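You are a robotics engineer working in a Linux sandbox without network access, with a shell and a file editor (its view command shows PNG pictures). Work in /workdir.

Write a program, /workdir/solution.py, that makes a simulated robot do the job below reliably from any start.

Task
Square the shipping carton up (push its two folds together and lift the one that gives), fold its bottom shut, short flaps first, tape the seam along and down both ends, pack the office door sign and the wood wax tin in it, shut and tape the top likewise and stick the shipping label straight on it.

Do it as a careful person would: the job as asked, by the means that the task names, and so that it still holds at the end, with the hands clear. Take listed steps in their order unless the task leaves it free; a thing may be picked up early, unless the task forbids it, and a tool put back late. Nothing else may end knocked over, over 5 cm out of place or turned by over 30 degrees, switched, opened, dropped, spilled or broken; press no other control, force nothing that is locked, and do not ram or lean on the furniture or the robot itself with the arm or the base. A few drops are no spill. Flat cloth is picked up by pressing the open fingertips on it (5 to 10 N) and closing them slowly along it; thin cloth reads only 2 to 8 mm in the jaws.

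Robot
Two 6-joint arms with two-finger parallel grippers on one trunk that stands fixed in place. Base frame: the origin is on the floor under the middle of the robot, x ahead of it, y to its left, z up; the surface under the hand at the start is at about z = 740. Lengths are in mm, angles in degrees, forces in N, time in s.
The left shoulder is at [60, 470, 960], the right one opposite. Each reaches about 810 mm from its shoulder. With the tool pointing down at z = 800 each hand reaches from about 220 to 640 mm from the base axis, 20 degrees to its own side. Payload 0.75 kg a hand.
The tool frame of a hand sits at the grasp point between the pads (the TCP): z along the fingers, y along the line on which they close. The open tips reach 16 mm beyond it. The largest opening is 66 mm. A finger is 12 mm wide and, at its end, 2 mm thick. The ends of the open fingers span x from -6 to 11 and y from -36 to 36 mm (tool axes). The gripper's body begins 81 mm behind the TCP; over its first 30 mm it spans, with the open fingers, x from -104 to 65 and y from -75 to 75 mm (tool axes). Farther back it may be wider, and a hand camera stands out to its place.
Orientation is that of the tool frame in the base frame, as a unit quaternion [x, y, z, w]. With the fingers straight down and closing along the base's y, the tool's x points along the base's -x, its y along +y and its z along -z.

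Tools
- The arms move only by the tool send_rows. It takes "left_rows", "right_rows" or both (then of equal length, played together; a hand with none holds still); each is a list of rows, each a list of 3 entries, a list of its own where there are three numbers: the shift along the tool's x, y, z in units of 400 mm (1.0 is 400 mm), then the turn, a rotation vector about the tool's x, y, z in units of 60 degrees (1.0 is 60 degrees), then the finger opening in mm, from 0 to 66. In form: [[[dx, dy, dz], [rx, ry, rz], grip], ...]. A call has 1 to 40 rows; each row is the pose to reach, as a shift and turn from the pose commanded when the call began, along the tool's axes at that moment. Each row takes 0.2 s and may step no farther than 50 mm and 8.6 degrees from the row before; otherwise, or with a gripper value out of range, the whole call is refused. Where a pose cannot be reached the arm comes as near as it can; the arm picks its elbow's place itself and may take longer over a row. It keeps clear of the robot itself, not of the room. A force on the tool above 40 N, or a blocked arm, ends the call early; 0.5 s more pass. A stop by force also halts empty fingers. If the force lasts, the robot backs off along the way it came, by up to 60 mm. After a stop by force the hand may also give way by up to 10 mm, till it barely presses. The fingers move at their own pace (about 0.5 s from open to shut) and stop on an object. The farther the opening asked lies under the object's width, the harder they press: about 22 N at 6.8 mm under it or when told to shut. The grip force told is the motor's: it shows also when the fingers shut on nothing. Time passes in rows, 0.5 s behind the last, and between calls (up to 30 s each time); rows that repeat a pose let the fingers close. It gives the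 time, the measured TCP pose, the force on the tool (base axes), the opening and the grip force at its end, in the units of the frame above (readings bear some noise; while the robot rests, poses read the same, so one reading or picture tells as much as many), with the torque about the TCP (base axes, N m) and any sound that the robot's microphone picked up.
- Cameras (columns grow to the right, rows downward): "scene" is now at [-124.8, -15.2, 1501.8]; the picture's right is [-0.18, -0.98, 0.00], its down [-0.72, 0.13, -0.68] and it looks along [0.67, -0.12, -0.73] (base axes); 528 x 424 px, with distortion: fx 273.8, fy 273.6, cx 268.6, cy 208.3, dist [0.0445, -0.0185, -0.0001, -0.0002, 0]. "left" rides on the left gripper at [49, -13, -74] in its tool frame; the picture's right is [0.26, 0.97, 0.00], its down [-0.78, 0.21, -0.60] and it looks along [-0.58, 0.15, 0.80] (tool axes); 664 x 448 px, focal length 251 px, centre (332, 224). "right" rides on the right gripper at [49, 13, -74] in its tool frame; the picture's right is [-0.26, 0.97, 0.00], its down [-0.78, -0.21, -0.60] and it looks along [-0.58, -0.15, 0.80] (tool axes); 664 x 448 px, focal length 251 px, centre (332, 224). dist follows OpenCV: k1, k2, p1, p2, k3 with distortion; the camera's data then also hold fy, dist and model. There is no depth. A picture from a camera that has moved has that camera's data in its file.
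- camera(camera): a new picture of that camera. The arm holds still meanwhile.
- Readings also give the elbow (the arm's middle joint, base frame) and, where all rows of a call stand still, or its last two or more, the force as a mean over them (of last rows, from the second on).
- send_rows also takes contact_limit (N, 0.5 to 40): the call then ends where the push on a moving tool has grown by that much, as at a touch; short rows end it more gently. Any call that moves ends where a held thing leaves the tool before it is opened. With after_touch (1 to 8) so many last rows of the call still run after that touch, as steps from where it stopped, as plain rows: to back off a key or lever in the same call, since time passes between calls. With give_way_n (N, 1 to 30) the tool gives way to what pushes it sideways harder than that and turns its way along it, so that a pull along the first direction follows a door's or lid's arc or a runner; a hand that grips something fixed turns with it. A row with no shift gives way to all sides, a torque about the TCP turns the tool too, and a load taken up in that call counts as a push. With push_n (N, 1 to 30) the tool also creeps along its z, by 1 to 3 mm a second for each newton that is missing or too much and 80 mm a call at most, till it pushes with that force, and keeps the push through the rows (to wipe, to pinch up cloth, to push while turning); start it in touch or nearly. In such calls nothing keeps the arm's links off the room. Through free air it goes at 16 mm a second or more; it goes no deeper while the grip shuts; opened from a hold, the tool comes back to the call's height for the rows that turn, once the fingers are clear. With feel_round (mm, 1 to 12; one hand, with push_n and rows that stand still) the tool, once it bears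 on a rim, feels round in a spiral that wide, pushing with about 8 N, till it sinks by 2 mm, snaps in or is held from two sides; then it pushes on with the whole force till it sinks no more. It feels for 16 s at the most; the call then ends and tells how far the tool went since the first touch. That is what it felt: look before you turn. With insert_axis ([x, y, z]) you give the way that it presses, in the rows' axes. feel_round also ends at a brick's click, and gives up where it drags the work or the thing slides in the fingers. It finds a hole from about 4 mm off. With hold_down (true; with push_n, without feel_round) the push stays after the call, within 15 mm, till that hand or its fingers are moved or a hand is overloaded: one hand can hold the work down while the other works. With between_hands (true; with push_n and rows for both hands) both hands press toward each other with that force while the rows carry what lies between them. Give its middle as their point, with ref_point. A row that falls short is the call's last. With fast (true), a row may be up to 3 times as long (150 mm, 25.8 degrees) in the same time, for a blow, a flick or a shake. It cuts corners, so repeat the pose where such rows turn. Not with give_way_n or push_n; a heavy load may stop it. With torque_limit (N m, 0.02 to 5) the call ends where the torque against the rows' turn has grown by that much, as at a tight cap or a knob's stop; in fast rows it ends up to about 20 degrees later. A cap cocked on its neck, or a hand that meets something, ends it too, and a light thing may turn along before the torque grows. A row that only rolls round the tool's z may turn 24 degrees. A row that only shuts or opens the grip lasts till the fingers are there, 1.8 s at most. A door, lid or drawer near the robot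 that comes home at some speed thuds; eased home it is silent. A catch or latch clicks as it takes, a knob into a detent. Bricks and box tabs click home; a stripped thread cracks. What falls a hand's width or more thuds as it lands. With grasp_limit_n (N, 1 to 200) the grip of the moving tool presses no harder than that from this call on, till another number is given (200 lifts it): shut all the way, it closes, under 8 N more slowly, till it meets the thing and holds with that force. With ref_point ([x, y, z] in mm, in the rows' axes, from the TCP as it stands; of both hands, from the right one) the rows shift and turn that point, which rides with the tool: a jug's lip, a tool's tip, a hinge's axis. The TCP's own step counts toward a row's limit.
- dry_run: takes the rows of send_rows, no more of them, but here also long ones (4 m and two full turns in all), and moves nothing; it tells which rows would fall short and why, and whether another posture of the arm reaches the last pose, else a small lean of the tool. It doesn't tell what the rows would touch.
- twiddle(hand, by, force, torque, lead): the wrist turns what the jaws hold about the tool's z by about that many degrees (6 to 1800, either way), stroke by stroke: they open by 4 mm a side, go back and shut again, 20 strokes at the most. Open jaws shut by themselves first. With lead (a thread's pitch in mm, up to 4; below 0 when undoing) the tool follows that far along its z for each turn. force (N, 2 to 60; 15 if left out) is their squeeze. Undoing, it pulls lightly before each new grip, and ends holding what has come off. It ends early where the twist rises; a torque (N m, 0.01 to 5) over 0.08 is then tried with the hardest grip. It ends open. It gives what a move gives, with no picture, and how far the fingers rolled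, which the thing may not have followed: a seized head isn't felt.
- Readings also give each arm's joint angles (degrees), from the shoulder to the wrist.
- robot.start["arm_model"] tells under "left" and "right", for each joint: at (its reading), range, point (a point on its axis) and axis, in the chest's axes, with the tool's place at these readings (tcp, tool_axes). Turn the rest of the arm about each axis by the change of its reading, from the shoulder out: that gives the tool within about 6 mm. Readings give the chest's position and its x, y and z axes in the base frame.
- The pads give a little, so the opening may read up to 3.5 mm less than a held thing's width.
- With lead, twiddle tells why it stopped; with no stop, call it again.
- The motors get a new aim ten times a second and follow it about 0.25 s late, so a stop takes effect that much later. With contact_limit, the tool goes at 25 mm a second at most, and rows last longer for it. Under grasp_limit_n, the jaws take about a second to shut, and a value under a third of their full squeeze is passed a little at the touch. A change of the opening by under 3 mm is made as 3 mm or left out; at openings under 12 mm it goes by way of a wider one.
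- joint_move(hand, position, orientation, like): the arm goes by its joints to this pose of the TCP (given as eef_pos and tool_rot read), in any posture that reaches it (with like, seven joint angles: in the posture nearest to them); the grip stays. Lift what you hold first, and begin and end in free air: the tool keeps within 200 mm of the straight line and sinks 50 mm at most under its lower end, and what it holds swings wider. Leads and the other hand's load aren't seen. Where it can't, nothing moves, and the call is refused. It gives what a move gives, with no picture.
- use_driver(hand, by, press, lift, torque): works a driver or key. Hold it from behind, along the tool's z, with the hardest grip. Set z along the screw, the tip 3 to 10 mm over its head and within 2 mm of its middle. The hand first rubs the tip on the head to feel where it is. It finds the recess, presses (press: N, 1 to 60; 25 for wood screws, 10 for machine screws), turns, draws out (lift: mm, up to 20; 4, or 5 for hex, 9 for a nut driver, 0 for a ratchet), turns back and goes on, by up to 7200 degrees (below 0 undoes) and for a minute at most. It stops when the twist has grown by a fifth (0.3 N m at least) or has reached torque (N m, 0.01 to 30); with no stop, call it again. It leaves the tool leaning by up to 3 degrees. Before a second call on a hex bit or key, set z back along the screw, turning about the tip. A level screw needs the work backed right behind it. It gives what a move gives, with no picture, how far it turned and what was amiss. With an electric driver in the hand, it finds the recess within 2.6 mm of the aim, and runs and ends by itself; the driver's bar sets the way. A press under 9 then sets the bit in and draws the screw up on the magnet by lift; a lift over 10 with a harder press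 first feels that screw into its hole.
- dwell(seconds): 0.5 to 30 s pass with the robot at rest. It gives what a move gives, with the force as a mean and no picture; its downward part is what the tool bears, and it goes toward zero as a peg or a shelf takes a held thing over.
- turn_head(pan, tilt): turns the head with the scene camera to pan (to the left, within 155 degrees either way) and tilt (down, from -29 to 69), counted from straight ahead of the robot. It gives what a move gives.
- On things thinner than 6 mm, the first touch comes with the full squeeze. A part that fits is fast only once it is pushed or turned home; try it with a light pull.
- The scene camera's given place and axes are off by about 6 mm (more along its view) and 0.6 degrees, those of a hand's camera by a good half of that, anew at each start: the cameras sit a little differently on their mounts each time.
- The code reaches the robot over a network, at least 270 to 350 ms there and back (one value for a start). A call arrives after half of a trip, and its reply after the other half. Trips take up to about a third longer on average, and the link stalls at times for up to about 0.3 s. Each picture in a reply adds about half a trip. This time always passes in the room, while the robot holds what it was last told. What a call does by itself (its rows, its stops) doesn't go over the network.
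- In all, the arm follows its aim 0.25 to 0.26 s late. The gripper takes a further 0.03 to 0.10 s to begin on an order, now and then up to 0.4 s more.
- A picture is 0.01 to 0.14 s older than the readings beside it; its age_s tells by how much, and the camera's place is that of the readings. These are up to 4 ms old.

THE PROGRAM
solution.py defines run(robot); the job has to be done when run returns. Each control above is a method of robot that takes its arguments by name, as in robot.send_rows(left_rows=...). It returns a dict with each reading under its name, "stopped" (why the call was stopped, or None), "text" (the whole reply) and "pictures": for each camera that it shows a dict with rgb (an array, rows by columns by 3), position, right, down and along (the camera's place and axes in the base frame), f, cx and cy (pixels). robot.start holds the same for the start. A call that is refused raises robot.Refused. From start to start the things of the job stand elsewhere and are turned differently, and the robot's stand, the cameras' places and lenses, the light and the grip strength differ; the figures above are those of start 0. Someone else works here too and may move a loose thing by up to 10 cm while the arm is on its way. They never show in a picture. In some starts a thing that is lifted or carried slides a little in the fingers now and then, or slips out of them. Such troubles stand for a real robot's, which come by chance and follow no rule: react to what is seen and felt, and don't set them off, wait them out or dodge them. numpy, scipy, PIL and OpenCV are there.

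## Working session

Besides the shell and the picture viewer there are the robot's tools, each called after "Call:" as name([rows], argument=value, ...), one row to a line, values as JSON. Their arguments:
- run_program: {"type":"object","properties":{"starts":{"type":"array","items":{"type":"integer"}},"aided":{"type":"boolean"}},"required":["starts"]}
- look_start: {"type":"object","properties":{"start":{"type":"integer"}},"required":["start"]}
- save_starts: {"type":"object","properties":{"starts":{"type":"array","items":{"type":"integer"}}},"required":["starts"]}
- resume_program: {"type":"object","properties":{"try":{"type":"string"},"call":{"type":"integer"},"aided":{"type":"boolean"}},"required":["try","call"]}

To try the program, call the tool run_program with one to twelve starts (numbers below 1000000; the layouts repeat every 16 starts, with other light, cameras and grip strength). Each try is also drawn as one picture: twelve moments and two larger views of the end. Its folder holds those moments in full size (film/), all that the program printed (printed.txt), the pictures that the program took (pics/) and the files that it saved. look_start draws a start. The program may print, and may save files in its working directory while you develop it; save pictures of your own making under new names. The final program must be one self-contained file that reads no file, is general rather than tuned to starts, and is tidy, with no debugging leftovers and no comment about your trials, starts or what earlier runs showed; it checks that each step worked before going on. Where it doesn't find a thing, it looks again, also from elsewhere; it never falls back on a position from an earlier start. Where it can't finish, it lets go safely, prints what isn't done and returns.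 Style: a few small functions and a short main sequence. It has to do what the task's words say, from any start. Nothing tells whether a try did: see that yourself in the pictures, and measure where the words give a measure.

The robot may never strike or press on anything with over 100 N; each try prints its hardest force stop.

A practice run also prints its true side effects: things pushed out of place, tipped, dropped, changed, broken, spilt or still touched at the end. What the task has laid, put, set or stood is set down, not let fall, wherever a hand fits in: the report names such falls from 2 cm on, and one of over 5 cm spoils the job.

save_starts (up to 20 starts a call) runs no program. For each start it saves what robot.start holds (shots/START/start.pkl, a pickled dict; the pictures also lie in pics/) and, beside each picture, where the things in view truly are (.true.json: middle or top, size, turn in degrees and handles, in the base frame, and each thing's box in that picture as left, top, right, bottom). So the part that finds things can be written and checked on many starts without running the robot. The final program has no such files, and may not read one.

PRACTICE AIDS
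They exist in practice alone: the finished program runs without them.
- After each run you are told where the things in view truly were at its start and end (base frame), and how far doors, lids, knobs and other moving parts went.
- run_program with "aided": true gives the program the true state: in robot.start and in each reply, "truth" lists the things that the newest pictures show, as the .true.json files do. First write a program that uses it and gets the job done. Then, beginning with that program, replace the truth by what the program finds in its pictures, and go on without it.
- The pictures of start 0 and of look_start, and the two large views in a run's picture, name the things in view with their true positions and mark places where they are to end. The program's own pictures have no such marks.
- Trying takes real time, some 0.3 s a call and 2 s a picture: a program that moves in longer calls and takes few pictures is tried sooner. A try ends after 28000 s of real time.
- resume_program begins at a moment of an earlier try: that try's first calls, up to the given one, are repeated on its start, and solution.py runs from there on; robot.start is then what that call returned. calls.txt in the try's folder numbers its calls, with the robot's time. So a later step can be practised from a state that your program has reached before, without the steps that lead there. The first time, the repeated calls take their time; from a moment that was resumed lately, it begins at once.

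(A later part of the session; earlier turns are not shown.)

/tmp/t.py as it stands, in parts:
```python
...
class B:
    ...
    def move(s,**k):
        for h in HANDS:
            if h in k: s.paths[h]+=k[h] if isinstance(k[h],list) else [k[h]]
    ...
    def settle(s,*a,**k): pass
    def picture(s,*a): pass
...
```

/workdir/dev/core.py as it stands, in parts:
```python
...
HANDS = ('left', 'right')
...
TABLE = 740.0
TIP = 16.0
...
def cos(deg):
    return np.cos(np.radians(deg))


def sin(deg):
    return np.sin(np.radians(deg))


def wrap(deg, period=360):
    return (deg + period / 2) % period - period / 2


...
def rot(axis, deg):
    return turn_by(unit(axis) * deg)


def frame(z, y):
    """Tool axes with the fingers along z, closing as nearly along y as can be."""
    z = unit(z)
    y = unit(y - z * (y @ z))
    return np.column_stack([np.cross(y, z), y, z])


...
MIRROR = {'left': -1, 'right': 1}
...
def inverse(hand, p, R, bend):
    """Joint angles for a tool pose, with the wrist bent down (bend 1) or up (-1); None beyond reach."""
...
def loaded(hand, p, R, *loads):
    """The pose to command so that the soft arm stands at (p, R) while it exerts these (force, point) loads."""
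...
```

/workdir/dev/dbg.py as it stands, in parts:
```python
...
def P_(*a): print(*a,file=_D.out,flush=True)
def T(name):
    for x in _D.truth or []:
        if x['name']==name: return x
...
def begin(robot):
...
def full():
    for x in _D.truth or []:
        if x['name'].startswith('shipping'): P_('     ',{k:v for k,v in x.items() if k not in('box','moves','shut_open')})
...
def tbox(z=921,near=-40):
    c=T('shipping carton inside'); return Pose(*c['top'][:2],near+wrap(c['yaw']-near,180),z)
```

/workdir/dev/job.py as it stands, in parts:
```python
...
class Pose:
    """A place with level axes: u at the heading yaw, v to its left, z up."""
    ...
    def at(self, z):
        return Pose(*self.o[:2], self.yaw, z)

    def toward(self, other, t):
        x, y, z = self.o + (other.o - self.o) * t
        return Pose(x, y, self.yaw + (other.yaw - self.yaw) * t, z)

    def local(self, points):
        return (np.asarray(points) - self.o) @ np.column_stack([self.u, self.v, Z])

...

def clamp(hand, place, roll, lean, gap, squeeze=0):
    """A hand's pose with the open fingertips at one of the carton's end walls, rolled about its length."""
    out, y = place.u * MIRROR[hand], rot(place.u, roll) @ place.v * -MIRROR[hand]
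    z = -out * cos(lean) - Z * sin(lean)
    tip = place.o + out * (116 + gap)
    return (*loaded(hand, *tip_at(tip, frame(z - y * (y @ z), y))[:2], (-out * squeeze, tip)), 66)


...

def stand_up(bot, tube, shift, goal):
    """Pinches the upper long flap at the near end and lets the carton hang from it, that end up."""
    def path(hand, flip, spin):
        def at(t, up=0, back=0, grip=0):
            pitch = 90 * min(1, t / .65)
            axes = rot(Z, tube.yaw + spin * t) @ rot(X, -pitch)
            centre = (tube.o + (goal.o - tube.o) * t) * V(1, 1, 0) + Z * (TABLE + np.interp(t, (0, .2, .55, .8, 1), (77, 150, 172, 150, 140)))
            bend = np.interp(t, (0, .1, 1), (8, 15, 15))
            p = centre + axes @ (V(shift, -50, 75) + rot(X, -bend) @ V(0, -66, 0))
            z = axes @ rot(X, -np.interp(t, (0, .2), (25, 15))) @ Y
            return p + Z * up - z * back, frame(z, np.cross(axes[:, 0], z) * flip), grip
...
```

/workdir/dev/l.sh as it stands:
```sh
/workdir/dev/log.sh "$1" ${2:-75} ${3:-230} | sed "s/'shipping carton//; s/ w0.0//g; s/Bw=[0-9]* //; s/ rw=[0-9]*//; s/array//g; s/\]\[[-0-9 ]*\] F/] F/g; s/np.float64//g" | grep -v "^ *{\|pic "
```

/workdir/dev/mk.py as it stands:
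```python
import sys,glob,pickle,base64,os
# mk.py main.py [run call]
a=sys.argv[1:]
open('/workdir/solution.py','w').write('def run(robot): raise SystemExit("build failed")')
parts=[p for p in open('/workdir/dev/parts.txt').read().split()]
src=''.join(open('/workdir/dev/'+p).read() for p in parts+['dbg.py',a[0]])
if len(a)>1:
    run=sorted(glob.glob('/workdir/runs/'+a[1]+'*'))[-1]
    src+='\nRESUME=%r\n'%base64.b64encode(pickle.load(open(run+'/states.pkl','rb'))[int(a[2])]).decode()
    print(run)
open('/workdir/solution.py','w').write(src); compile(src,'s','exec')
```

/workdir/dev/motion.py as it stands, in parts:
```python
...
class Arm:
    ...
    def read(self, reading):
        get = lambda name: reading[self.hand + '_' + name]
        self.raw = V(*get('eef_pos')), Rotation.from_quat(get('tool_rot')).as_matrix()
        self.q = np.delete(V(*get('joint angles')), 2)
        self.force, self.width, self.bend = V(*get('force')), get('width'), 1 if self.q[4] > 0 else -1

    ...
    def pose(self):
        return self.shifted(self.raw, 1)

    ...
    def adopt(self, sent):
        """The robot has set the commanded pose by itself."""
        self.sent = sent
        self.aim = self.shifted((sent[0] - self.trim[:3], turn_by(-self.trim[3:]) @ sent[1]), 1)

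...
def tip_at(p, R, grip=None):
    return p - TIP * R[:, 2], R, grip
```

Call:
resume_program(try="047_start9", call=244, aided=true)

```text
start 9: the program ran to its end; ended at 558 s after 23 calls; force stops 0; side effects: none; picture: runs/048_start9/film.png
truly, at the start (base frame, mm): shipping carton middle [415.0, -100.0, 742.0], turned -73.0 degrees; office door sign middle [335.0, 72.0, 752.0], turned 10.0 degrees; shipping carton inside top [373.0, -113.0, 818.0], turned -73.0 degrees; wood wax tin middle [390.0, 204.0, 753.0], turned 66.0 degrees; shipping label middle [545.0, 128.0, 815.0], turned -69.0 degrees; shipping carton left bottom flap middle [324.0, -92.0, 748.0], turned to 0.0 degrees (shut 90.0, open 0.0); shipping carton front bottom flap middle [330.0, -126.0, 742.0], turned to 0.0 degrees (shut 90.0, open 0.0); shipping carton left wall middle [405.0, -67.0, 748.0], turned to 2.0 degrees (shut 90.0, open 0.0); shipping carton back bottom flap middle [374.0, -270.0, 751.0], turned to 0.0 degrees (shut 90.0, open 0.0); shipping carton back wall middle [459.0, -244.0, 751.0], turned to 178.0 degrees (shut 90.0, open 0.0); shipping carton left top flap middle [486.0, -42.0, 748.0], turned to 0.0 degrees (shut 90.0, open 0.0); shipping carton front top flap middle [500.0, -74.0, 742.0], turned to 0.0 degrees (shut 90.0, open 0.0); shipping carton back top flap middle [544.0, -218.0, 751.0], turned to 0.0 degrees (shut 90.0, open 0.0); label feeder middle [569.0, 138.0, 777.0], turned -69.0 degrees; red tape gun middle [476.0, -457.0, 769.0], turned 11.0 degrees
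truly, at the end (base frame, mm): shipping carton middle [519.0, -78.0, 866.0], turned 96.0 degrees; office door sign middle [333.0, 308.0, 752.0], turned 0.0 degrees; shipping carton inside top [443.0, -86.0, 911.0], turned 96.0 degrees; wood wax tin middle [440.0, 142.0, 753.0], turned 62.0 degrees; shipping label middle [545.0, 128.0, 815.0], turned -69.0 degrees; shipping carton left wall middle [455.0, -195.0, 866.0], turned to 88.1 degrees (shut 90.0, open 0.0); shipping carton right wall middle [430.0, 27.0, 866.0], turned to 88.1 degrees (shut 90.0, open 0.0); shipping carton left bottom flap middle [452.0, -157.0, 910.0], turned to 94.4 degrees (shut 90.0, open 0.0); shipping carton right top flap middle [431.0, 28.0, 782.0], turned to -0.0 degrees (shut 90.0, open 0.0); shipping carton left top flap middle [454.0, -189.0, 782.0], turned to 9.1 degrees (shut 90.0, open 0.0); shipping carton right bottom flap middle [433.0, -11.0, 913.0], turned to 89.9 degrees (shut 90.0, open 0.0); shipping carton front bottom flap middle [481.0, -82.0, 917.0], turned to 90.2 degrees (shut 90.0, open 0.0); shipping carton back bottom flap middle [404.0, -85.0, 917.0], turned to 89.9 degrees (shut 90.0, open 0.0); label feeder middle [569.0, 138.0, 777.0], turned -69.0 degrees; shipping carton back wall middle [366.0, -90.0, 866.0], turned to 91.9 degrees (shut 90.0, open 0.0); shipping carton front top flap middle [519.0, -78.0, 778.0], turned to 0.7 degrees (shut 90.0, open 0.0)
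truly, parts that move: shipping carton left bottom flap turns from 90 (shut) to 0 (open) degrees: 0 at the start, 0 to 94.7 on the way, 94.4 at the end; shipping carton front bottom flap turns from 90 (shut) to 0 (open) degrees: 0 at the start, 0 to 90.3 on the way, 90.2 at the end; shipping carton left wall turns from 90 (shut) to 0 (open) degrees: 2 at the start, 2 to 88.1 on the way, 88.1 at the end; shipping carton back bottom flap turns from 90 (shut) to 0 (open) degrees: 0 at the start, 0 to 90.2 on the way, 89.9 at the end; shipping carton back wall turns from 90 (shut) to 0 (open) degrees: 178 at the start, 91.9 to 178 on the way, 91.9 at the end; shipping carton left top flap turns from 90 (shut) to 0 (open) degrees: 0 at the start, 0 to 9.1 on the way, 9.1 at the end; shipping carton front top flap turns from 90 (shut) to 0 (open) degrees: 0 at the start, 0 to 1.2 on the way, 0.7 at the end; shipping carton back top flap turns from 90 (shut) to 0 (open) degrees: 0 at the start, -3.1 to 0 on the way, -3 at the end
```

```bash
cd /workdir; cat runs/048_start9/log.txt | sed 's/ Bbf.*//; s/array//g' | cut -c1-200; python3 dev/show.py - - 2 0.8
```

```text
#245 513s L[396  50 897] e[ 8 13 -8][1 1 2] F[-3 12  1] w65.7 R[ 400 -198  886] e[ 12 -20 -17][-1 -1 -2] F[ 4 -8 -2] w66.1 
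    box [445. -81. 926.] -88.0 [([-123.3,  -45.1,  -42.5]), ([106.7, -48.4, -53.4])]
#246 515s L[396  85 874] e[ -9   0 -24][ 1  1 -1] F[ 4 -2 -2] w65.7 R[ 385 -224  881] e[-10   1 -17][ 2 -8  1] F[ 2  1 -2] w65.7 
    box [445. -79. 921.] -88.0 [([-156.5,  -44.2,  -60. ]), ([133.1, -63.3, -52.5])]
#247 518s L[432  74 860] e[ -8  -2 -13][ 1  1 -1] F[0 0 0] w65.7 R[ 441 -232  867] e[-9  2 -6][ 2 -8  0] F[-3  0  2] w65.7 
    box [445. -79. 921.] -88.0 [([-139.8,   -7.8,  -68.7]), ([138.5,  -8.4, -61.5])]
#248 519s L[437  77 861] e[ -3   1 -12][0 1 0] F[-3  2  1] w65.7 R[ 449 -233  875] e[-1  1  2][ 1 -5  1] F[-3 -1  1] w65.7 
#249 520s L[438  77 862] e[ -2   1 -11][1 1 0] F[-1  1 -1] w65.7 R[ 450 -234  873] e[-1  0  0][ 0 -2  0] F[-4  0  1] w65.7 
#250 523s L[440  49 876] e[15 17 -3][1 0 2] F[-4 10  2] w65.7 R[ 447 -208  873] e[  9 -18  -3][-1 -2 -1] F[-2 -7  2] w65.7 
    box [442. -83. 922.] -85.0 [([-117.9,    8.6,  -54.2]), ([111.1,  -4.8, -56.8])]
#251 pic scene
#252 525s L[438  50 876] e[ 14  17 -18][2 1 2] F[-1  8 -3] w65.7 R[ 446 -208  879] e[  7 -18 -12][-1 -1 -2] F[ 1 -7 -2] w65.7 
    box [442. -83. 921.] -85.0 [([-118.6,    7.1,  -53.6]), ([110.7,  -6.5, -50.2])]
#253 526s L[439  50 901] e[ 15  17 -17][2 1 2] F[-1  6 -3] w65.7 R[ 443 -208  904] e[  5 -18 -12][-1 -1 -2] F[ 1 -6 -3] w65.7 
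    box [442. -83. 921.] -85.0 [([-118.5,    8. ,  -28.4]), ([110.5,  -9. , -25. ])]
{'name': 'shipping carton inside', 'top': [442.0, -83.0, 911.0], 'size': [208.0, 138.0], 'yaw': 95.0}
#255 pic scene
#256 535s L[443  47 880] e[18 15  1][ 0 -1  2] F[0 9 2] w65.7 R[ 448 -209  873] e[ 10 -20  -3][-1 -2 -2] F[ -3 -10   0] w65.7 
    box [443. -85. 923.] -86.0 [([-118.2,    8.9,  -50.8]), ([110.6,  -2.8, -57.5])]
#257 537s L[442  75 865] e[ 3 -1 -8][0 1 0] F[ 3 -4 -3] w65.7 R[ 452 -233  873] e[2 1 0][ 0 -2  1] F[1 0 1] w65.7 
    box [442. -83. 921.] -85.0 [([-143.3,   13.1,  -64.4]), ([136.7,  -2.2, -56.3])]
#258 539s L[432  70 873] e[ 4 -3  5][0 0 0] F[1 0 1] w65.7 R[ 457 -238  868] e[1 1 1][ 0 -2  1] F[-2  0  1] w65.7 
    box [442. -83. 921.] -85.0 [([-137.4,    3.4,  -51.1]), ([140. ,   1.1, -55.5])]
#259 541s L[428  73 868] e[0 0 0][0 0 0] F[ 2 -2  2] w65.7 R[ 457 -239  869] e[1 0 1][ 0 -1  0] F[-1  1  1] w65.7 
#260 543s L[423  48 868] e[ 6 15 -4][0 0 1] F[-6 11  4] w66.1 R[ 455 -212  869] e[ 14 -17   0][ 0 -1 -2] F[ 0 -7  3] w66.1 
    box [446. -84. 921.] -84.0 [([-117.9,  -10. ,  -55.6]), ([112.3,  -4.2, -54.4])]
#261 pic scene
#262 545s L[421  46 869] e[  5  13 -18][1 1 1] F[ 0  7 -3] w66.1 R[ 454 -213  874] e[ 12 -18 -10][ 0  0 -3] F[ 6 -7 -4] w66.1 
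    box [445. -85. 924.] -84.0 [([-117.2,  -10.4,  -57.6]), ([112.9,  -4.4, -52.5])]
#263 547s L[422  45 894] e[  6  12 -18][1 1 1] F[ 0  4 -4] w66.1 R[ 452 -215  899] e[ 11 -20 -10][ 0  0 -3] F[ 6 -5 -4] w66.1 
    box [444. -87. 949.] -84.0 [([-117.6,   -9.2,  -57.8]), ([112.5,  -5.1, -53.2])]
{'name': 'shipping carton inside', 'top': [443.0, -87.0, 939.0], 'size': [208.0, 138.0], 'yaw': 96.0}
#265 pic scene
#266 556s L[419  44 868] e[ 3 12 -4][0 1 1] F[-5  9  4] w66.1 R[ 454 -214  870] e[ 13 -19   1][ 0 -1 -3] F[-2 -7  2] w66.1 
    box [444. -87. 921.] -83.0 [([-117.6,   -9.8,  -55.9]), ([111.8,  -5. , -54. ])]
#267 558s L[427  75 857] e[ -1   2 -11][0 1 0] F[ 3 -2 -2] w65.7 R[ 457 -240  868] e[1 0 0][ 0 -1  0] F[-3  0  2] w65.7 
    box [443. -86. 921.] -84.0 [([-146.2,    0.8,  -67.3]), ([138.4,  -2. , -55.5])]
/workdir/runs/048_start9 4
```

View /tmp/m.png

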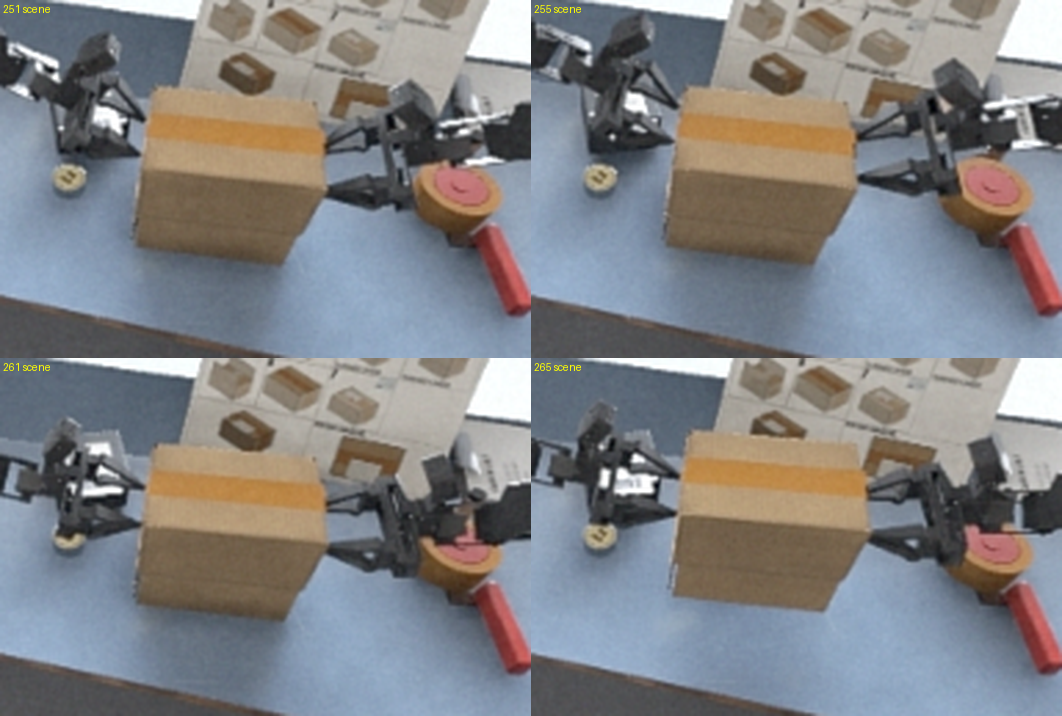

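```bash
cd /workdir; cat > dev/m2.py <<'E'
def run(robot):
    b=begin(robot); s=Pose(443,-86,-84,868)
    def go(*stations, **options):
        b.move(**{h: [clamp(h, *s) for s in stations] for h in HANDS}, **options)
        c=T('shipping carton inside'); bx=Pose(*c['top'][:2],-60+wrap(c['yaw']+60,180),c['top'][2]+10)
        P_('    box',bx.o,bx.yaw,[bx.local(a.pose[0]+TIP*a.pose[1][:,2]) for a in b.arms.values()]); return bx
    def test(s,roll,lean):
        P_('TEST',roll,lean)
        go((s,roll,lean,25),turn=4); b.settle(*HANDS,tolerance=4,tries=1)
        go((s,roll,lean,0,10),step=6,hold=1)
        go((s.at(910),roll,lean,0,10),step=6); b.picture('scene')
        go((s,roll,lean,0,10),step=6); return go((s,roll,lean,25),step=8).at(868)
    s=test(s,0,20)
    go(*[(s.at(900),-a,15,45) for a in range(0,181,20)])
    for lean in (12,22,35): s=test(s,-180,lean)
E
python3 dev/mk.py m2.py 048 267
```

```text
/workdir/runs/048_start9
```

Call:
resume_program(try="048_start9", call=267, aided=true)

```text
start 9: the program ran to its end; ended at 619 s after 30 calls; force stops 0; side effects: none; picture: runs/049_start9/film.png
truly, at the start (base frame, mm): shipping carton middle [415.0, -100.0, 742.0], turned -73.0 degrees; office door sign middle [335.0, 72.0, 752.0], turned 10.0 degrees; shipping carton inside top [373.0, -113.0, 818.0], turned -73.0 degrees; wood wax tin middle [390.0, 204.0, 753.0], turned 66.0 degrees; shipping label middle [545.0, 128.0, 815.0], turned -69.0 degrees; shipping carton left bottom flap middle [324.0, -92.0, 748.0], turned to 0.0 degrees (shut 90.0, open 0.0); shipping carton front bottom flap middle [330.0, -126.0, 742.0], turned to 0.0 degrees (shut 90.0, open 0.0); shipping carton left wall middle [405.0,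 -67.0, 748.0], turned to 2.0 degrees (shut 90.0, open 0.0); shipping carton back bottom flap middle [374.0, -270.0, 751.0], turned to 0.0 degrees (shut 90.0, open 0.0); shipping carton back wall middle [459.0, -244.0, 751.0], turned to 178.0 degrees (shut 90.0, open 0.0); shipping carton left top flap middle [486.0, -42.0, 748.0], turned to 0.0 degrees (shut 90.0, open 0.0); shipping carton front top flap middle [500.0, -74.0, 742.0], turned to 0.0 degrees (shut 90.0, open 0.0); shipping carton back top flap middle [544.0, -218.0, 751.0], turned to 0.0 degrees (shut 90.0, open 0.0); label feeder middle [569.0, 138.0, 777.0], turned -69.0 degrees; red tape gun middle [476.0, -457.0, 769.0], turned 11.0 degrees
truly, at the end (base frame, mm): office door sign middle [333.0, 308.0, 752.0], turned 0.0 degrees; shipping carton inside top [450.0, -55.0, 911.0], turned 108.0 degrees; wood wax tin middle [440.0, 142.0, 753.0], turned 62.0 degrees; shipping label middle [545.0, 128.0, 815.0], turned -69.0 degrees; shipping carton right wall middle [414.0, 54.0, 866.0], turned to 88.1 degrees (shut 90.0, open 0.0); shipping carton left wall middle [483.0, -159.0, 866.0], turned to 88.1 degrees (shut 90.0, open 0.0); shipping carton right bottom flap middle [425.0, 17.0, 913.0], turned to 89.8 degrees (shut 90.0, open 0.0); shipping carton left bottom flap middle [473.0, -123.0, 911.0], turned to 93.6 degrees (shut 90.0, open 0.0); shipping carton left top flap middle [481.0, -153.0, 782.0], turned to 9.1 degrees (shut 90.0, open 0.0); shipping carton right top flap middle [415.0, 54.0, 782.0], turned to -0.0 degrees (shut 90.0, open 0.0); shipping carton back bottom flap middle [411.0, -62.0, 917.0], turned to 89.7 degrees (shut 90.0, open 0.0); shipping carton front bottom flap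 middle [486.0, -43.0, 917.0], turned to 90.1 degrees (shut 90.0, open 0.0); shipping carton back wall middle [375.0, -74.0, 866.0], turned to 91.9 degrees (shut 90.0, open 0.0); shipping carton back top flap middle [372.0, -75.0, 778.0], turned to -4.0 degrees (shut 90.0, open 0.0); label feeder middle [569.0, 138.0, 777.0], turned -69.0 degrees; red tape gun middle [501.0, -448.0, 769.0], turned 8.0 degrees
truly, parts that move: shipping carton left bottom flap turns from 90 (shut) to 0 (open) degrees: 0 at the start, 0 to 94.6 on the way, 93.6 at the end; shipping carton front bottom flap turns from 90 (shut) to 0 (open) degrees: 0 at the start, 0 to 90.3 on the way, 90.1 at the end; shipping carton left wall turns from 90 (shut) to 0 (open) degrees: 2 at the start, 2 to 88.1 on the way, 88.1 at the end; shipping carton back bottom flap turns from 90 (shut) to 0 (open) degrees: 0 at the start, 0 to 90.1 on the way, 89.7 at the end; shipping carton back wall turns from 90 (shut) to 0 (open) degrees: 178 at the start, 91.9 to 178 on the way, 91.9 at the end; shipping carton left top flap turns from 90 (shut) to 0 (open) degrees: 0 at the start, 0 to 9.1 on the way, 9.1 at the end; shipping carton front top flap turns from 90 (shut) to 0 (open) degrees: 0 at the start, 0 to 2.4 on the way, 0.8 at the end; shipping carton back top flap turns from 90 (shut) to 0 (open) degrees: 0 at the start, -6.2 to 0 on the way, -4 at the end
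```

```bash
cd /workdir; cat runs/049_start9/log.txt | sed 's/ Bbf.*//; s/array//g' | cut -c1-200 | grep -v '^#.*s L.*[0-9] $'; python3 dev/show.py - - 2 0.7
```

```text
TEST 0 20
    box [443. -86. 921.] -84.0 [([-146.3,    2.8,  -63.5]), ([146.2,  -0.1, -61.1])]
    box [444. -89. 923.] -81.0 [([-118.5,    1. ,  -49.9]), ([109.9,  -8.9, -54.7])]
    box [444. -87. 921.] -81.0 [([-115.3,    0.8,  -13.7]), ([111. , -13.3, -10.7])]
#272 pic scene
    box [445. -89. 921.] -81.0 [([-117.8,    4.1,  -43.5]), ([110.7, -10.2, -45.8])]
    box [445. -86. 921.] -81.0 [([-138.3,    2.1,  -55.9]), ([135.8, -10.7, -46. ])]
    box [445. -86. 921.] -81.0 [([-159.6,   -6. ,  -20.6]), ([160.6,  -3.4, -11.8])]
TEST -180 12
    box [445. -86. 921.] -81.0 [([-143.4,   -1. ,  -47.8]), ([140.2,  -1. , -42.8])]
    box [450. -91. 921.] -80.0 [([-119. ,   -8.9,  -49.3]), ([113. ,   0.2, -52.9])]
    box [448. -92. 950.] -80.0 [([-118.7,   -6.9,  -52.8]), ([113.8,  -1.4, -49.8])]
#281 pic scene
    box [449. -93. 921.] -80.0 [([-119.1,   -8.3,  -49.6]), ([113. ,   0. , -52.7])]
    box [444. -90. 921.] -80.0 [([-138.3,    0.3,  -61.4]), ([132.6,   1.6, -51.8])]
TEST -180 22
    box [444. -90. 921.] -80.0 [([-140. ,    0.5,  -61.3]), ([140.5,   0.9, -60.7])]
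    box [445. -96. 926.] -77.0 [([-121.8,    6. ,  -48.8]), ([111. ,  -7. , -57.8])]
    box [443. -81. 921.] -77.0 [([-99.2,  -5.1,  -7.4]), ([113.1, -15.5, -10.1])]
#288 pic scene
    box [447. -71. 921.] -75.0 [([-80.7,  -9.5,  -6.9]), ([113.4, -25.8, -43.7])]
    box [443. -54. 931.] -75.0 [([-83.3,  -8.3, -16.3]), ([171.5, -21.3, -54.6])]
TEST -180 35
    box [447. -73. 921.] -75.0 [([-158.5,    3.8,  -49.1]), ([121. ,  -2.1, -48.1])]
    box [447. -57. 923.] -72.0 [([-123.9,    1.9,  -49.9]), ([113.5,  -6.5, -50. ])]
    box [447. -56. 923.] -73.0 [([-123.3,   -2.1,  -20.6]), ([114. ,  -9.9, -18. ])]
#295 pic scene
    box [453. -63. 921.] -73.0 [([-121.7,   -0.5,  -23.4]), ([115.5,  -6.6, -48.4])]
    box [450. -55. 921.] -72.0 [([-142.3,   -5.2,  -53.9]), ([135.2, -12.7, -46.4])]
/workdir/runs/049_start9 4
```

View /tmp/m.png

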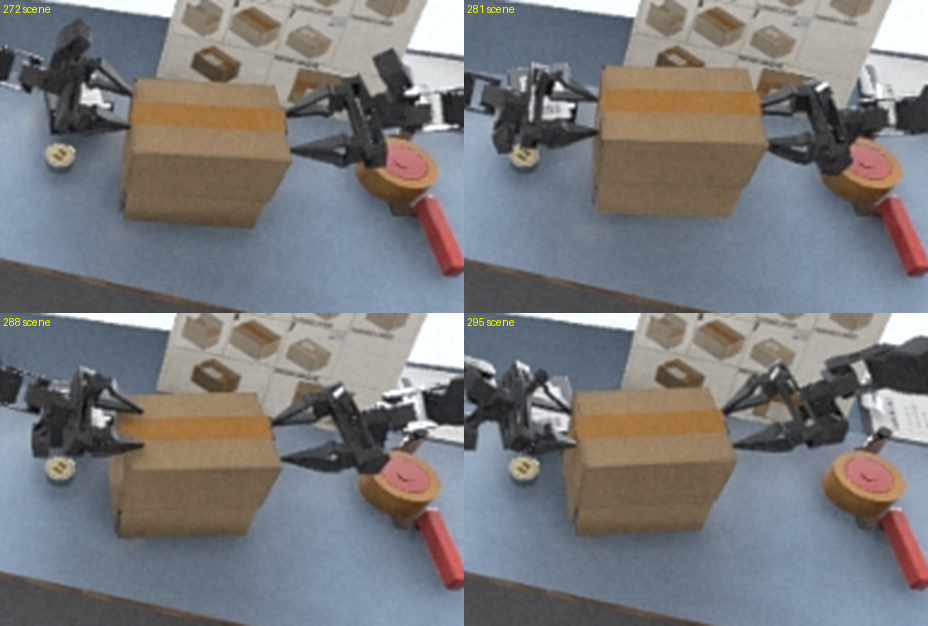

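```bash
cd /workdir; python3 - <<'E'
s=open('dev/job.py').read()
a=s.index('def clamp('); b=s.index('def stand_up(')
s=s[:a]+'''def clamp(place, roll, lean, gap, squeeze=0):
    """Both hands' poses with the open fingertips at the carton's end walls, rolled about its length."""
    poses = {}
    for hand in HANDS:
        out, y = place.u * MIRROR[hand], rot(place.u, roll) @ place.v * MIRROR[hand]
        z, tip = -out * cos(lean) - Z * sin(lean), place.o + out * (114 + gap)
        poses[hand] = *loaded(hand, *tip_at(tip, frame(z - y * (y @ z), y))[:2], (-out * squeeze, tip)), 66
    return poses


def together(*stations):
    return {hand: [station[hand] for station in stations] for hand in HANDS}


def swivel(bot, box, yaw):
    """Turns the shut carton on the table between the fingertips."""
    start, goal = box.at(box.o[2] - 40), Pose(*box.o[:2], yaw, box.o[2] - 40)
    bot.fly(**clamp(start.at(start.o[2] + 100), 0, 70, 35))
    bot.move(**clamp(start, 0, 56, 24))
    bot.settle(*HANDS, tolerance=4, tries=2)
    bot.move(**together(*[clamp(start.toward(goal, t), 0, 56, 4) for t in np.linspace(0, 1, 7)]), step=10, turn=3)
    bot.move(**together(clamp(goal, 0, 56, 30), clamp(goal.at(goal.o[2] + 100), 0, 56, 70)), step=15)


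def turn_over(bot, box, goal):
    """Takes the carton between both hands and sets it on its taped bottom. The tips only hold square to a wall."""
    start, high, goal = box.at(box.o[2] - 70), goal.at(TABLE + 175), goal.at(TABLE + 70)
    bot.fly(**clamp(start.at(start.o[2] + 90), 0, 20, 60))
    bot.move(**clamp(start.at(start.o[2] + 8), 0, 7, 20))
    bot.settle(*HANDS, tolerance=3, tries=2)
    bot.move(**together(clamp(start, 0, 7, 0), clamp(start, 0, 7, 0, 11)), step=6, hold=1)
    bot.picture('scene')
    bot.move(**together(clamp(start.at(start.o[2] + 40), 0, 7, 0, 11), clamp(high, 0, 7, 0, 11)), step=15, turn=4)
    bot.picture('scene')
    for a in (0, 90):
        bot.move(**together(*[clamp(high, a + roll, 7, 0, 11) for roll in range(10, 91, 10)]), turn=5)
        bot.picture('scene')
    bot.move(**clamp(goal.at(goal.o[2] + 25), 180, 7, 0, 11), step=15)
    bot.move(**clamp(goal.at(goal.o[2] - 8), 180, 7, 0, 11), step=4)
    bot.picture('scene')
    bot.move(**together(clamp(goal, 180, 7, 0), clamp(goal.at(goal.o[2] + 8), 180, 7, 25)), step=8)
    bot.move(**clamp(goal.at(goal.o[2] + 180), 180, 30, 70))


'''+s[b:]
open('dev/job.py','w').write(s)
E
cat > dev/fake.py <<'E'
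exec(''.join(open('/workdir/dev/'+p).read() for p in ['core.py','motion.py','job.py']))
np.set_printoptions(precision=0,suppress=True,linewidth=160); P_=print
class B:
    def __init__(s): s.paths={h:[] for h in HANDS}
    def move(s,*a,**k):
        for h in HANDS:
            if h in k: s.paths[h]+=[w for w in (k[h] if isinstance(k[h],list) else [k[h]]) if len(w)>1 and w[0] is not None]
    fly=move
    def settle(s,*a,**k): pass
    def picture(s,*a): pass
    def ease(s): return [round(ease(h,s.paths[h])) for h in HANDS]
E
cat > /tmp/t.py <<'E'
exec(open('/workdir/dev/fake.py').read())
for x,y,yaw in((331,-65,-34),(400,-110,-42)):
    b=B(); swivel(b,Pose(x,y,yaw,921),-90); print(b.ease())
    b=B(); turn_over(b,Pose(x,y,-88,921),Pose(x+20,-70,-90)); print(b.ease())
E
python3 /tmp/t.py
cat > dev/m2.py <<'E'
def run(robot):
    b=begin(robot); b.picture('scene'); box=tbox(); P_(box.o,box.yaw)
    for a in b.arms.values(): a.trim[:]=0; a.adopt(a.sent)
    swivel(b,box,-92); b.picture('scene'); box=tbox(near=-90); P_(box.o,box.yaw)
    turn_over(b,box,Pose(365,-70,-90)); b.picture('scene'); full()
E
python3 dev/mk.py m2.py 045 225
```

```text
[-50, 11]
[7, 0]
[-50, 5]
[16, 12]
/workdir/runs/045_start9
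```

```bash
cd /workdir; cat > /tmp/t.py <<'E'
exec(open('/workdir/dev/fake.py').read())
x,y,yaw=(331,-65,-34)
b=B(); swivel(b,Pose(x,y,yaw,921),-90); turn_over(b,Pose(x,y,-88,921),Pose(x+30,-70,-90)); 
for a,c in zip(b.paths['left'],b.paths['right']): print(inverse('left',*a[:2],1),inverse('right',*c[:2],1))
E
python3 /tmp/t.py
```

```text
[  78.   13.   88.  -15.   65. -131.] [ 32.  39.  45.  19. 104.  69.]
[  82.   17.  107.  -41.   39. -103.] [28. 46. 56. 30. 94. 60.]
[  80.   19.  104.  -40.   39. -107.] [30. 44. 60. 30. 92. 61.]
[  75.   16.  110.  -36.   30. -120.] [28. 36. 75. 32. 82. 64.]
[  70.   13.  113.  -25.   23. -142.] [27. 29. 87. 35. 74. 67.]
[  64.   12.  115.   -3.   19. -175.] [27. 23. 98. 38. 66. 71.]
[ 58.  13. 114.  21.  21. 149.] [ 27.  17. 108.  41.  57.  75.]
[ 52.  15. 111.  34.  28. 125.] [ 29.  11. 117.  44.  49.  81.]
[ 48.  18. 105.  39.  37. 110.] [ 32.   5. 125.  47.  41.  88.]
[ 45.  15. 110.  41.  37. 105.] [ 27.   3. 127.  47.  43.  84.]
[ 40.   2. 107.  33.  52. 114.] [ 20. -10. 120.  37.  62.  95.]
[ 32.  10. 130. 103.  53.  42.] [  6.   8. 134.  80.  72.  41.]
[ 36.  35. 126. 124.  72.  15.] [ 11.  34. 132.  97.  81.  14.]
[ 39.  38. 123. 127.  71.  16.] [ 15.  36. 131. 101.  80.  13.]
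[ 40.  38. 122. 127.  71.  16.] [ 17.  35. 131. 101.  80.  13.]
[ 40.  30. 124. 125.  67.  21.] [ 17.  27. 133. 100.  79.  20.]
[ 37.  30. 116. 117.  65.  30.] [ 16.  24. 130.  99.  78.  26.]
[ 38.  29. 117. 119.  65.  19.] [ 16.  24. 131. 101.  78.  15.]
[ 38.  29. 118. 121.  65.   8.] [ 16.  24. 131. 102.  78.   4.]
[ 38.  30. 118. 122.  66.  -4.] [ 16.  24. 132. 103.  79.  -7.]
[ 38.  30. 118. 124.  67. -15.] [ 16.  25. 132. 104.  80. -18.]
[ 38.  31. 118. 124.  69. -26.] [ 16.  26. 132. 105.  81. -29.]
[ 38.  32. 118. 124.  70. -36.] [ 16.  27. 132. 105.  82. -39.]
[ 38.  33. 117. 124.  72. -46.] [ 16.  28. 131. 104.  84. -50.]
[ 38.  33. 117. 123.  73. -56.] [ 15.  28. 130. 103.  85. -59.]
[ 37.  34. 116. 121.  73. -65.] [ 15.  29. 129. 102.  85. -69.]
[ 37.  34. 115. 119.  74. -74.] [ 15.  29. 128. 101.  85. -78.]
[ 36.  34. 114. 118.  73. -83.] [ 15.  29. 127.  99.  85. -87.]
[ 36.  34. 114. 116.  73. -91.] [ 15.  29. 127.  98.  84. -96.]
[  36.   33.  113.  115.   72. -100.] [  15.   28.  127.   97.   83. -105.]
[  36.   33.  113.  114.   70. -109.] [  15.   27.  127.   97.   82. -114.]
[  36.   32.  114.  114.   69. -119.] [  15.   26.  127.   97.   81. -123.]
[  37.   31.  114.  114.   67. -129.] [  15.   25.  128.   97.   80. -133.]
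[  37.   30.  115.  115.   66. -139.] [  15.   24.  129.   98.   79. -143.]
[  37.   30.  116.  117.   65. -150.] [  16.   24.  130.   99.   78. -154.]
[  37.   43.  113.  120.   70. -160.] [  16.   40.  126.  101.   80. -166.]
[  37.   49.  110.  121.   72. -163.] [  16.   46.  124.  102.   81. -170.]
[  35.   48.  112.  121.   72. -162.] [  13.   45.  125.  102.   81. -169.]
[  32.   45.  115.  118.   73. -163.] [   9.   43.  126.   97.   81. -169.]
[  29.    5.  116.   75.   52. -108.] [   5.   -2.  125.   67.   70. -117.]
```

```bash
cd /workdir; python3 - <<'E'
s=open('dev/job.py').read()
a=s.index('def swivel('); b=s.index('def turn_over('); c=s.index('def stand_up(')
sw=s[a:b].replace(', 0, 70, 35',', 180, 70, 35').replace(', 0, 56,',', 180, 56,')
t=s[b:c].replace(', 0, 20, 60',', -25, 20, 60').replace(', 0, 7,',', -25, 7,').replace(', 180, ',', 155, ').replace('in (0, 90)','in (-25, 65)')
open('dev/job.py','w').write(s[:a]+sw+t+s[c:])
E
cat > /tmp/t.py <<'E'
exec(open('/workdir/dev/fake.py').read())
for x,y,yaw in((331,-65,-34),(400,-110,-42)):
    b=B(); swivel(b,Pose(x,y,yaw,921),-90); print(b.ease())
    b=B(); turn_over(b,Pose(x,y,-88,921),Pose(x+20,-70,-90)); print(b.ease())
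E
python3 /tmp/t.py; python3 dev/mk.py m2.py 045 225
```

```text
[11, 11]
[19, 21]
[18, 5]
[14, 18]
/workdir/runs/045_start9
```

Call:
resume_program(try="045_start9", call=225, aided=true)

```text
start 9: the program ran to its end; ended at 553 s after 29 calls; force stops 0; side effects: none; picture: runs/050_start9/film.png
truly, at the start (base frame, mm): shipping carton middle [415.0, -100.0, 742.0], turned -73.0 degrees; office door sign middle [335.0, 72.0, 752.0], turned 10.0 degrees; shipping carton inside top [373.0, -113.0, 818.0], turned -73.0 degrees; wood wax tin middle [390.0, 204.0, 753.0], turned 66.0 degrees; shipping label middle [545.0, 128.0, 815.0], turned -69.0 degrees; shipping carton left bottom flap middle [324.0, -92.0, 748.0], turned to 0.0 degrees (shut 90.0, open 0.0); shipping carton front bottom flap middle [330.0, -126.0, 742.0], turned to 0.0 degrees (shut 90.0, open 0.0); shipping carton left wall middle [405.0, -67.0, 748.0], turned to 2.0 degrees (shut 90.0, open 0.0); shipping carton back bottom flap middle [374.0, -270.0, 751.0], turned to 0.0 degrees (shut 90.0, open 0.0); shipping carton back wall middle [459.0, -244.0, 751.0], turned to 178.0 degrees (shut 90.0, open 0.0); shipping carton left top flap middle [486.0, -42.0, 748.0], turned to 0.0 degrees (shut 90.0, open 0.0); shipping carton front top flap middle [500.0, -74.0, 742.0], turned to 0.0 degrees (shut 90.0, open 0.0); shipping carton back top flap middle [544.0, -218.0, 751.0], turned to 0.0 degrees (shut 90.0, open 0.0); label feeder middle [569.0, 138.0, 777.0], turned -69.0 degrees; red tape gun middle [476.0, -457.0, 769.0], turned 11.0 degrees
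truly, at the end (base frame, mm): shipping carton middle [301.0, -67.0, 792.0], turned 85.0 degrees; office door sign middle [333.0, 308.0, 752.0], turned 0.0 degrees; wood wax tin middle [440.0, 142.0, 753.0], turned 62.0 degrees; shipping label middle [545.0, 128.0, 815.0], turned -69.0 degrees; shipping carton right top flap middle [387.0, 41.0, 877.0], turned to -0.0 degrees (shut 90.0, open 0.0); shipping carton left top flap middle [368.0, -176.0, 877.0], turned to 9.1 degrees (shut 90.0, open 0.0); shipping carton left wall middle [368.0, -182.0, 792.0], turned to 88.0 degrees (shut 90.0, open 0.0); shipping carton right wall middle [387.0, 41.0, 792.0], turned to 88.0 degrees (shut 90.0, open 0.0); shipping carton front top flap middle [301.0, -67.0, 881.0], turned to 0.8 degrees (shut 90.0, open 0.0); shipping carton back top flap middle [456.0, -75.0, 881.0], turned to -2.7 degrees (shut 90.0, open 0.0); shipping carton left bottom flap middle [370.0, -144.0, 747.0], turned to 91.9 degrees (shut 90.0, open 0.0); shipping carton right bottom flap middle [385.0, 3.0, 746.0], turned to 89.9 degrees (shut 90.0, open 0.0); label feeder middle [569.0, 138.0, 777.0], turned -69.0 degrees; shipping carton back wall middle [454.0, -75.0, 792.0], turned to 92.0 degrees (shut 90.0, open 0.0); shipping carton back bottom flap middle [416.0, -71.0, 742.0], turned to 90.0 degrees (shut 90.0, open 0.0); red tape gun middle [500.0, -444.0, 769.0], turned 8.0 degrees
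truly, parts that move: shipping carton left bottom flap turns from 90 (shut) to 0 (open) degrees: 0 at the start, 0 to 94.5 on the way, 91.9 at the end; shipping carton front bottom flap turns from 90 (shut) to 0 (open) degrees: 0 at the start, 0 to 90.3 on the way, 90.3 at the end; shipping carton left wall turns from 90 (shut) to 0 (open) degrees: 2 at the start, 2 to 88.1 on the way, 88 at the end; shipping carton back bottom flap turns from 90 (shut) to 0 (open) degrees: 0 at the start, 0 to 90.2 on the way, 90 at the end; shipping carton back wall turns from 90 (shut) to 0 (open) degrees: 178 at the start, 91.9 to 178 on the way, 92 at the end; shipping carton left top flap turns from 90 (shut) to 0 (open) degrees: 0 at the start, 0 to 9.1 on the way, 9.1 at the end; shipping carton front top flap turns from 90 (shut) to 0 (open) degrees: 0 at the start, 0 to 0.8 on the way, 0.8 at the end; shipping carton back top flap turns from 90 (shut) to 0 (open) degrees: 0 at the start, -2.7 to 0 on the way, -2.7 at the end
```

```bash
cd /workdir; cat runs/050_start9/log.txt | sed 's/ Bbf=[0-9]*//; s/ Bw=[0-9]*//; s/ fbf.*//; s/array//g' | cut -c1-200 ; python3 dev/show.py - - 3 0.7
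```

```text
#226 pic scene Btf=-3
[331. -65. 921.] -34.0
#227 488s L[198  26 979] e[ -5   5 -17][2 0 0] F[0 4 0] w65.7 R[ 377 -259 1037] e[-33  -9 -15][ 1 -8  0] F[-3 -2 -1] w65.7  Btf=-3
#228 491s L[198  26 980] e[ -5   4 -17][2 0 0] F[-1  3  0] w65.7 R[ 433 -158  992] e[-26  -7  -4][ 1 -8  0] F[-4 -2 -1] w65.7  Btf=-3
#229 493s L[207  20 884] e[ -3   3 -11][1 1 0] F[-1  0  1] w65.7 R[ 439 -146  893] e[-14   1  -1][ 1 -8  1] F[-1  0  1] w65.7  Btf=-3
#230 494s L[208  22 883] e[ -2   5 -11][1 0 0] F[-1  1 -1] w65.7 R[ 447 -148  893] e[-6 -1 -2][ 1 -5  1] F[-5 -3  0] w65.7  Btf=-3
#231 495s L[208  16 890] e[-1 -1 -5][1 0 0] F[-1  1 -1] w65.7 R[ 453 -147  896] e[1 0 1][ 0 -2  1] F[-4 -2  0] w65.7  Btf=-3
#232 501s L[330  58 896] e[-6 -4  2][0 1 0] F[-2  3  1] w65.7 R[ 334 -195  874] e[  8  -4 -20][ 0 -2  0] F[ 3  2 -1] w65.7  Btf=-3
#233 504s L[333 120 987] e[-5 -8 -7][ 0  1 -1] F[ 0  0 -2] w65.7 R[ 313 -262  970] e[-11  -4 -24][ 0 -1  1] F[ 2  0 -2] w65.7  Btf=-3
#234 pic scene Btf=-3
[365. -73. 921.] -88.0
#235 511s L[322 106 966] e[-2 -9  6][-1  0 -1] F[ 0 -1  1] w65.7 R[ 327 -255  944] e[ -5  -3 -19][ 1 -2  1] F[-2  0  0] w65.7  Btf=-3
#236 517s L[354 105 953] e[ -3 -10   6][-1 -1 -1] F[1 0 2] w65.7 R[ 358 -258  934] e[ -3  -1 -14][ 0 -2  0] F[-2  0  1] w65.7  Btf=-3
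#237 519s L[358 106 952] e[ -2 -10   6][-1 -1 -1] F[1 0 1] w65.7 R[ 371 -262  932] e[ -3   0 -13][ 0 -3  0] F[-2  0  0] w65.7  Btf=-3
#238 521s L[358  72 863] e[-2 -5  2][0 1 0] F[-2  1  1] w65.7 R[ 380 -224  850] e[  9  -1 -10][ 0 -2  0] F[-1  0  1] w65.7  Btf=-3
#239 522s L[358  73 861] e[-3 -3  1][ 0  0 -1] F[-2  1  3] w65.7 R[ 374 -222  852] e[ 3  1 -9][0 0 0] F[ 2  1 -3] w65.7  Btf=-3
#240 523s L[361  76 861] e[ 0 -1  0][0 0 0] F[-1  0  2] w65.7 R[ 369 -223  859] e[-2  0 -1][0 0 0] F[ 2  0 -2] w65.7  Btf=-3
#241 526s L[361  58 854] e[13 14 -2][0 0 2] F[-5 12  2] w66.1 R[ 370 -203  859] e[  9 -13   5][ 0  0 -2] F[ -1 -11   3] w66.1  Btf=-3
#242 pic scene Btf=-3
#243 528s L[360  57 907] e[  8  10 -13][1 1 1] F[-1  9 -4] w66.1 R[ 358 -204  913] e[  1 -16  -5][ 0  1 -2] F[ 2 -9 -3] w66.1  Btf=-3
#244 pic scene Btf=-3
#245 535s L[360  58 912] e[10 11 -6][1 1 1] F[-3 10  1] w66.1 R[ 355 -203  920] e[  1 -15   4][ 1  0 -3] F[ -1 -10   3] w66.1  Btf=-3
#246 pic scene Btf=-3 C[355, -70, 989] y86 t176
#247 541s L[367  58 911] e[15 11 -9][0 1 1] F[ 1 10 -2] w66.1 R[ 361 -204  914] e[  5 -17  -4][ 0  1 -3] F[  6 -10  -5] w66.1  Btf=-3 C[297, -66, 905] y82 t92
#248 pic scene Btf=-3 C[297, -66, 905] y82 t92 ltf=9 lw=88
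#249 544s L[359  58 839] e[ 7 11 -2][0 1 1] F[-4 11  2] w66.1 R[ 369 -203  841] e[ 12 -15   3][ 0  0 -3] F[  0 -10   0] w66.1  Btf=-3 C[297, -69, 832] y86 t92 ltf=9 lw=88
#250 547s L[360  59 804] e[ 8 13 -4][1 0 1] F[-6 14  3] w66.1 R[ 375 -202  811] e[ 18 -14   6][ 0  0 -3] F[ -1 -14   4] w66.1  Btf=-3 C[300, -70, 799] y87 t91 ltf=9 lw=88
#251 pic scene Btf=-3 C[300, -70, 799] y87 t91 lbf=92 ltf=9 lw=88 rbf=90
#252 550s L[366  84 812] e[ 0 -1 -7][0 1 0] F[ 3 -2 -3] w65.7 R[ 367 -221  818] e[ 1  4 -2][0 0 1] F[ 1  2 -4] w65.7  Btf=-3 C[301, -67, 792] y85 t90 lbf=92 ltf=9 lw=88 rbf=90
#253 552s L[370 128 987] e[  2   0 -10][0 1 0] F[-1 -1 -2] w65.7 R[ 345 -271  992] e[-23  -2  -4][1 0 1] F[ 0  0 -2] w65.7  Btf=-3 C[301, -67, 792] y85 t90 lbf=92 ltf=9 lw=88 rbf=90
#254 pic scene Btf=-3 C[301, -67, 792] y85 t90 lbf=92 ltf=9 lw=88 rbf=90 rw=88
      {'name': 'shipping carton', 'centre': [301.0, -67.0, 792.0], 'size': [220.0, 101.0, 4.0], 'yaw': 85.0, 'tilt': 90, 'foot_top_z': [742.0, 843.0]}
      {'name': 'shipping label', 'centre': [545.0, 128.0, 815.0], 'size': [76.0, 114.0, 0.0], 'yaw': -69.0, 'tilt': 0, 'foot_top_z': [814.0, 816.0]}
      {'name': 'shipping carton right top flap', 'centre': [387.0, 41.0, 877.0], 'handles': [[387.0, 41.0, 907.0]], 'axis': [1.0, -0.05, 0.0], 'pivot': [387.0, 41.0, 839.0], 'now': -0.0}
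      {'name': 'shipping carton left top flap', 'centre': [368.0, -176.0, 877.0], 'handles': [[369.0, -171.0, 906.0]], 'axis': [-1.0, 0.05, 0.0], 'pivot': [368.0, -182.0, 839.0], 'now': 9.1}
      {'name': 'shipping carton left wall', 'centre': [368.0, -182.0, 792.0], 'axis': [0.0, 0.0, -1.0], 'pivot': [443.0, -184.0, 792.0], 'now': 88.0}
      {'name': 'shipping carton right wall', 'centre': [387.0, 41.0, 792.0], 'axis': [0.0, 0.0, -1.0], 'pivot': [312.0, 43.0, 792.0], 'now': 88.0}
      {'name': 'shipping carton front top flap', 'centre': [301.0, -67.0, 881.0], 'handles': [[302.0, -67.0, 911.0]], 'axis': [0.08, 1.0, 0.0], 'pivot': [301.0, -67.0, 843.0], 'now': 0.8}
      {'name': 'shipping carton back top flap', 'centre': [456.0, -75.0, 881.0], 'handles': [[457.0, -75.0, 911.0]], 'axis': [-0.08, -1.0, 0.0], 'pivot': [454.0, -75.0, 843.0], 'now': -2.7}
      {'name': 'shipping carton left bottom flap', 'centre': [370.0, -144.0, 747.0], 'handles': [[396.0, -115.0, 748.0]], 'axis': [1.0, -0.05, 0.0], 'pivot': [368.0, -182.0, 746.0], 'now': 91.9}
      {'name': 'shipping carton right bottom flap', 'centre': [385.0, 3.0, 746.0], 'handles': [[359.0, -26.0, 746.0]], 'axis': [-1.0, 0.05, 0.0], 'pivot': [387.0, 41.0, 746.0], 'now': 89.9}
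      {'name': 'shipping carton back wall', 'centre': [454.0, -75.0, 792.0], 'axis': [0.0, 0.0, -1.0], 'pivot': [462.0, 35.0, 792.0], 'now': 92.0}
      {'name': 'shipping carton back bottom flap', 'centre': [416.0, -71.0, 742.0], 'handles': [[390.0, -33.0, 742.0]], 'axis': [0.08, 1.0, 0.0], 'pivot': [454.0, -75.0, 742.0], 'now': 90.0}
/workdir/runs/050_start9 8
```

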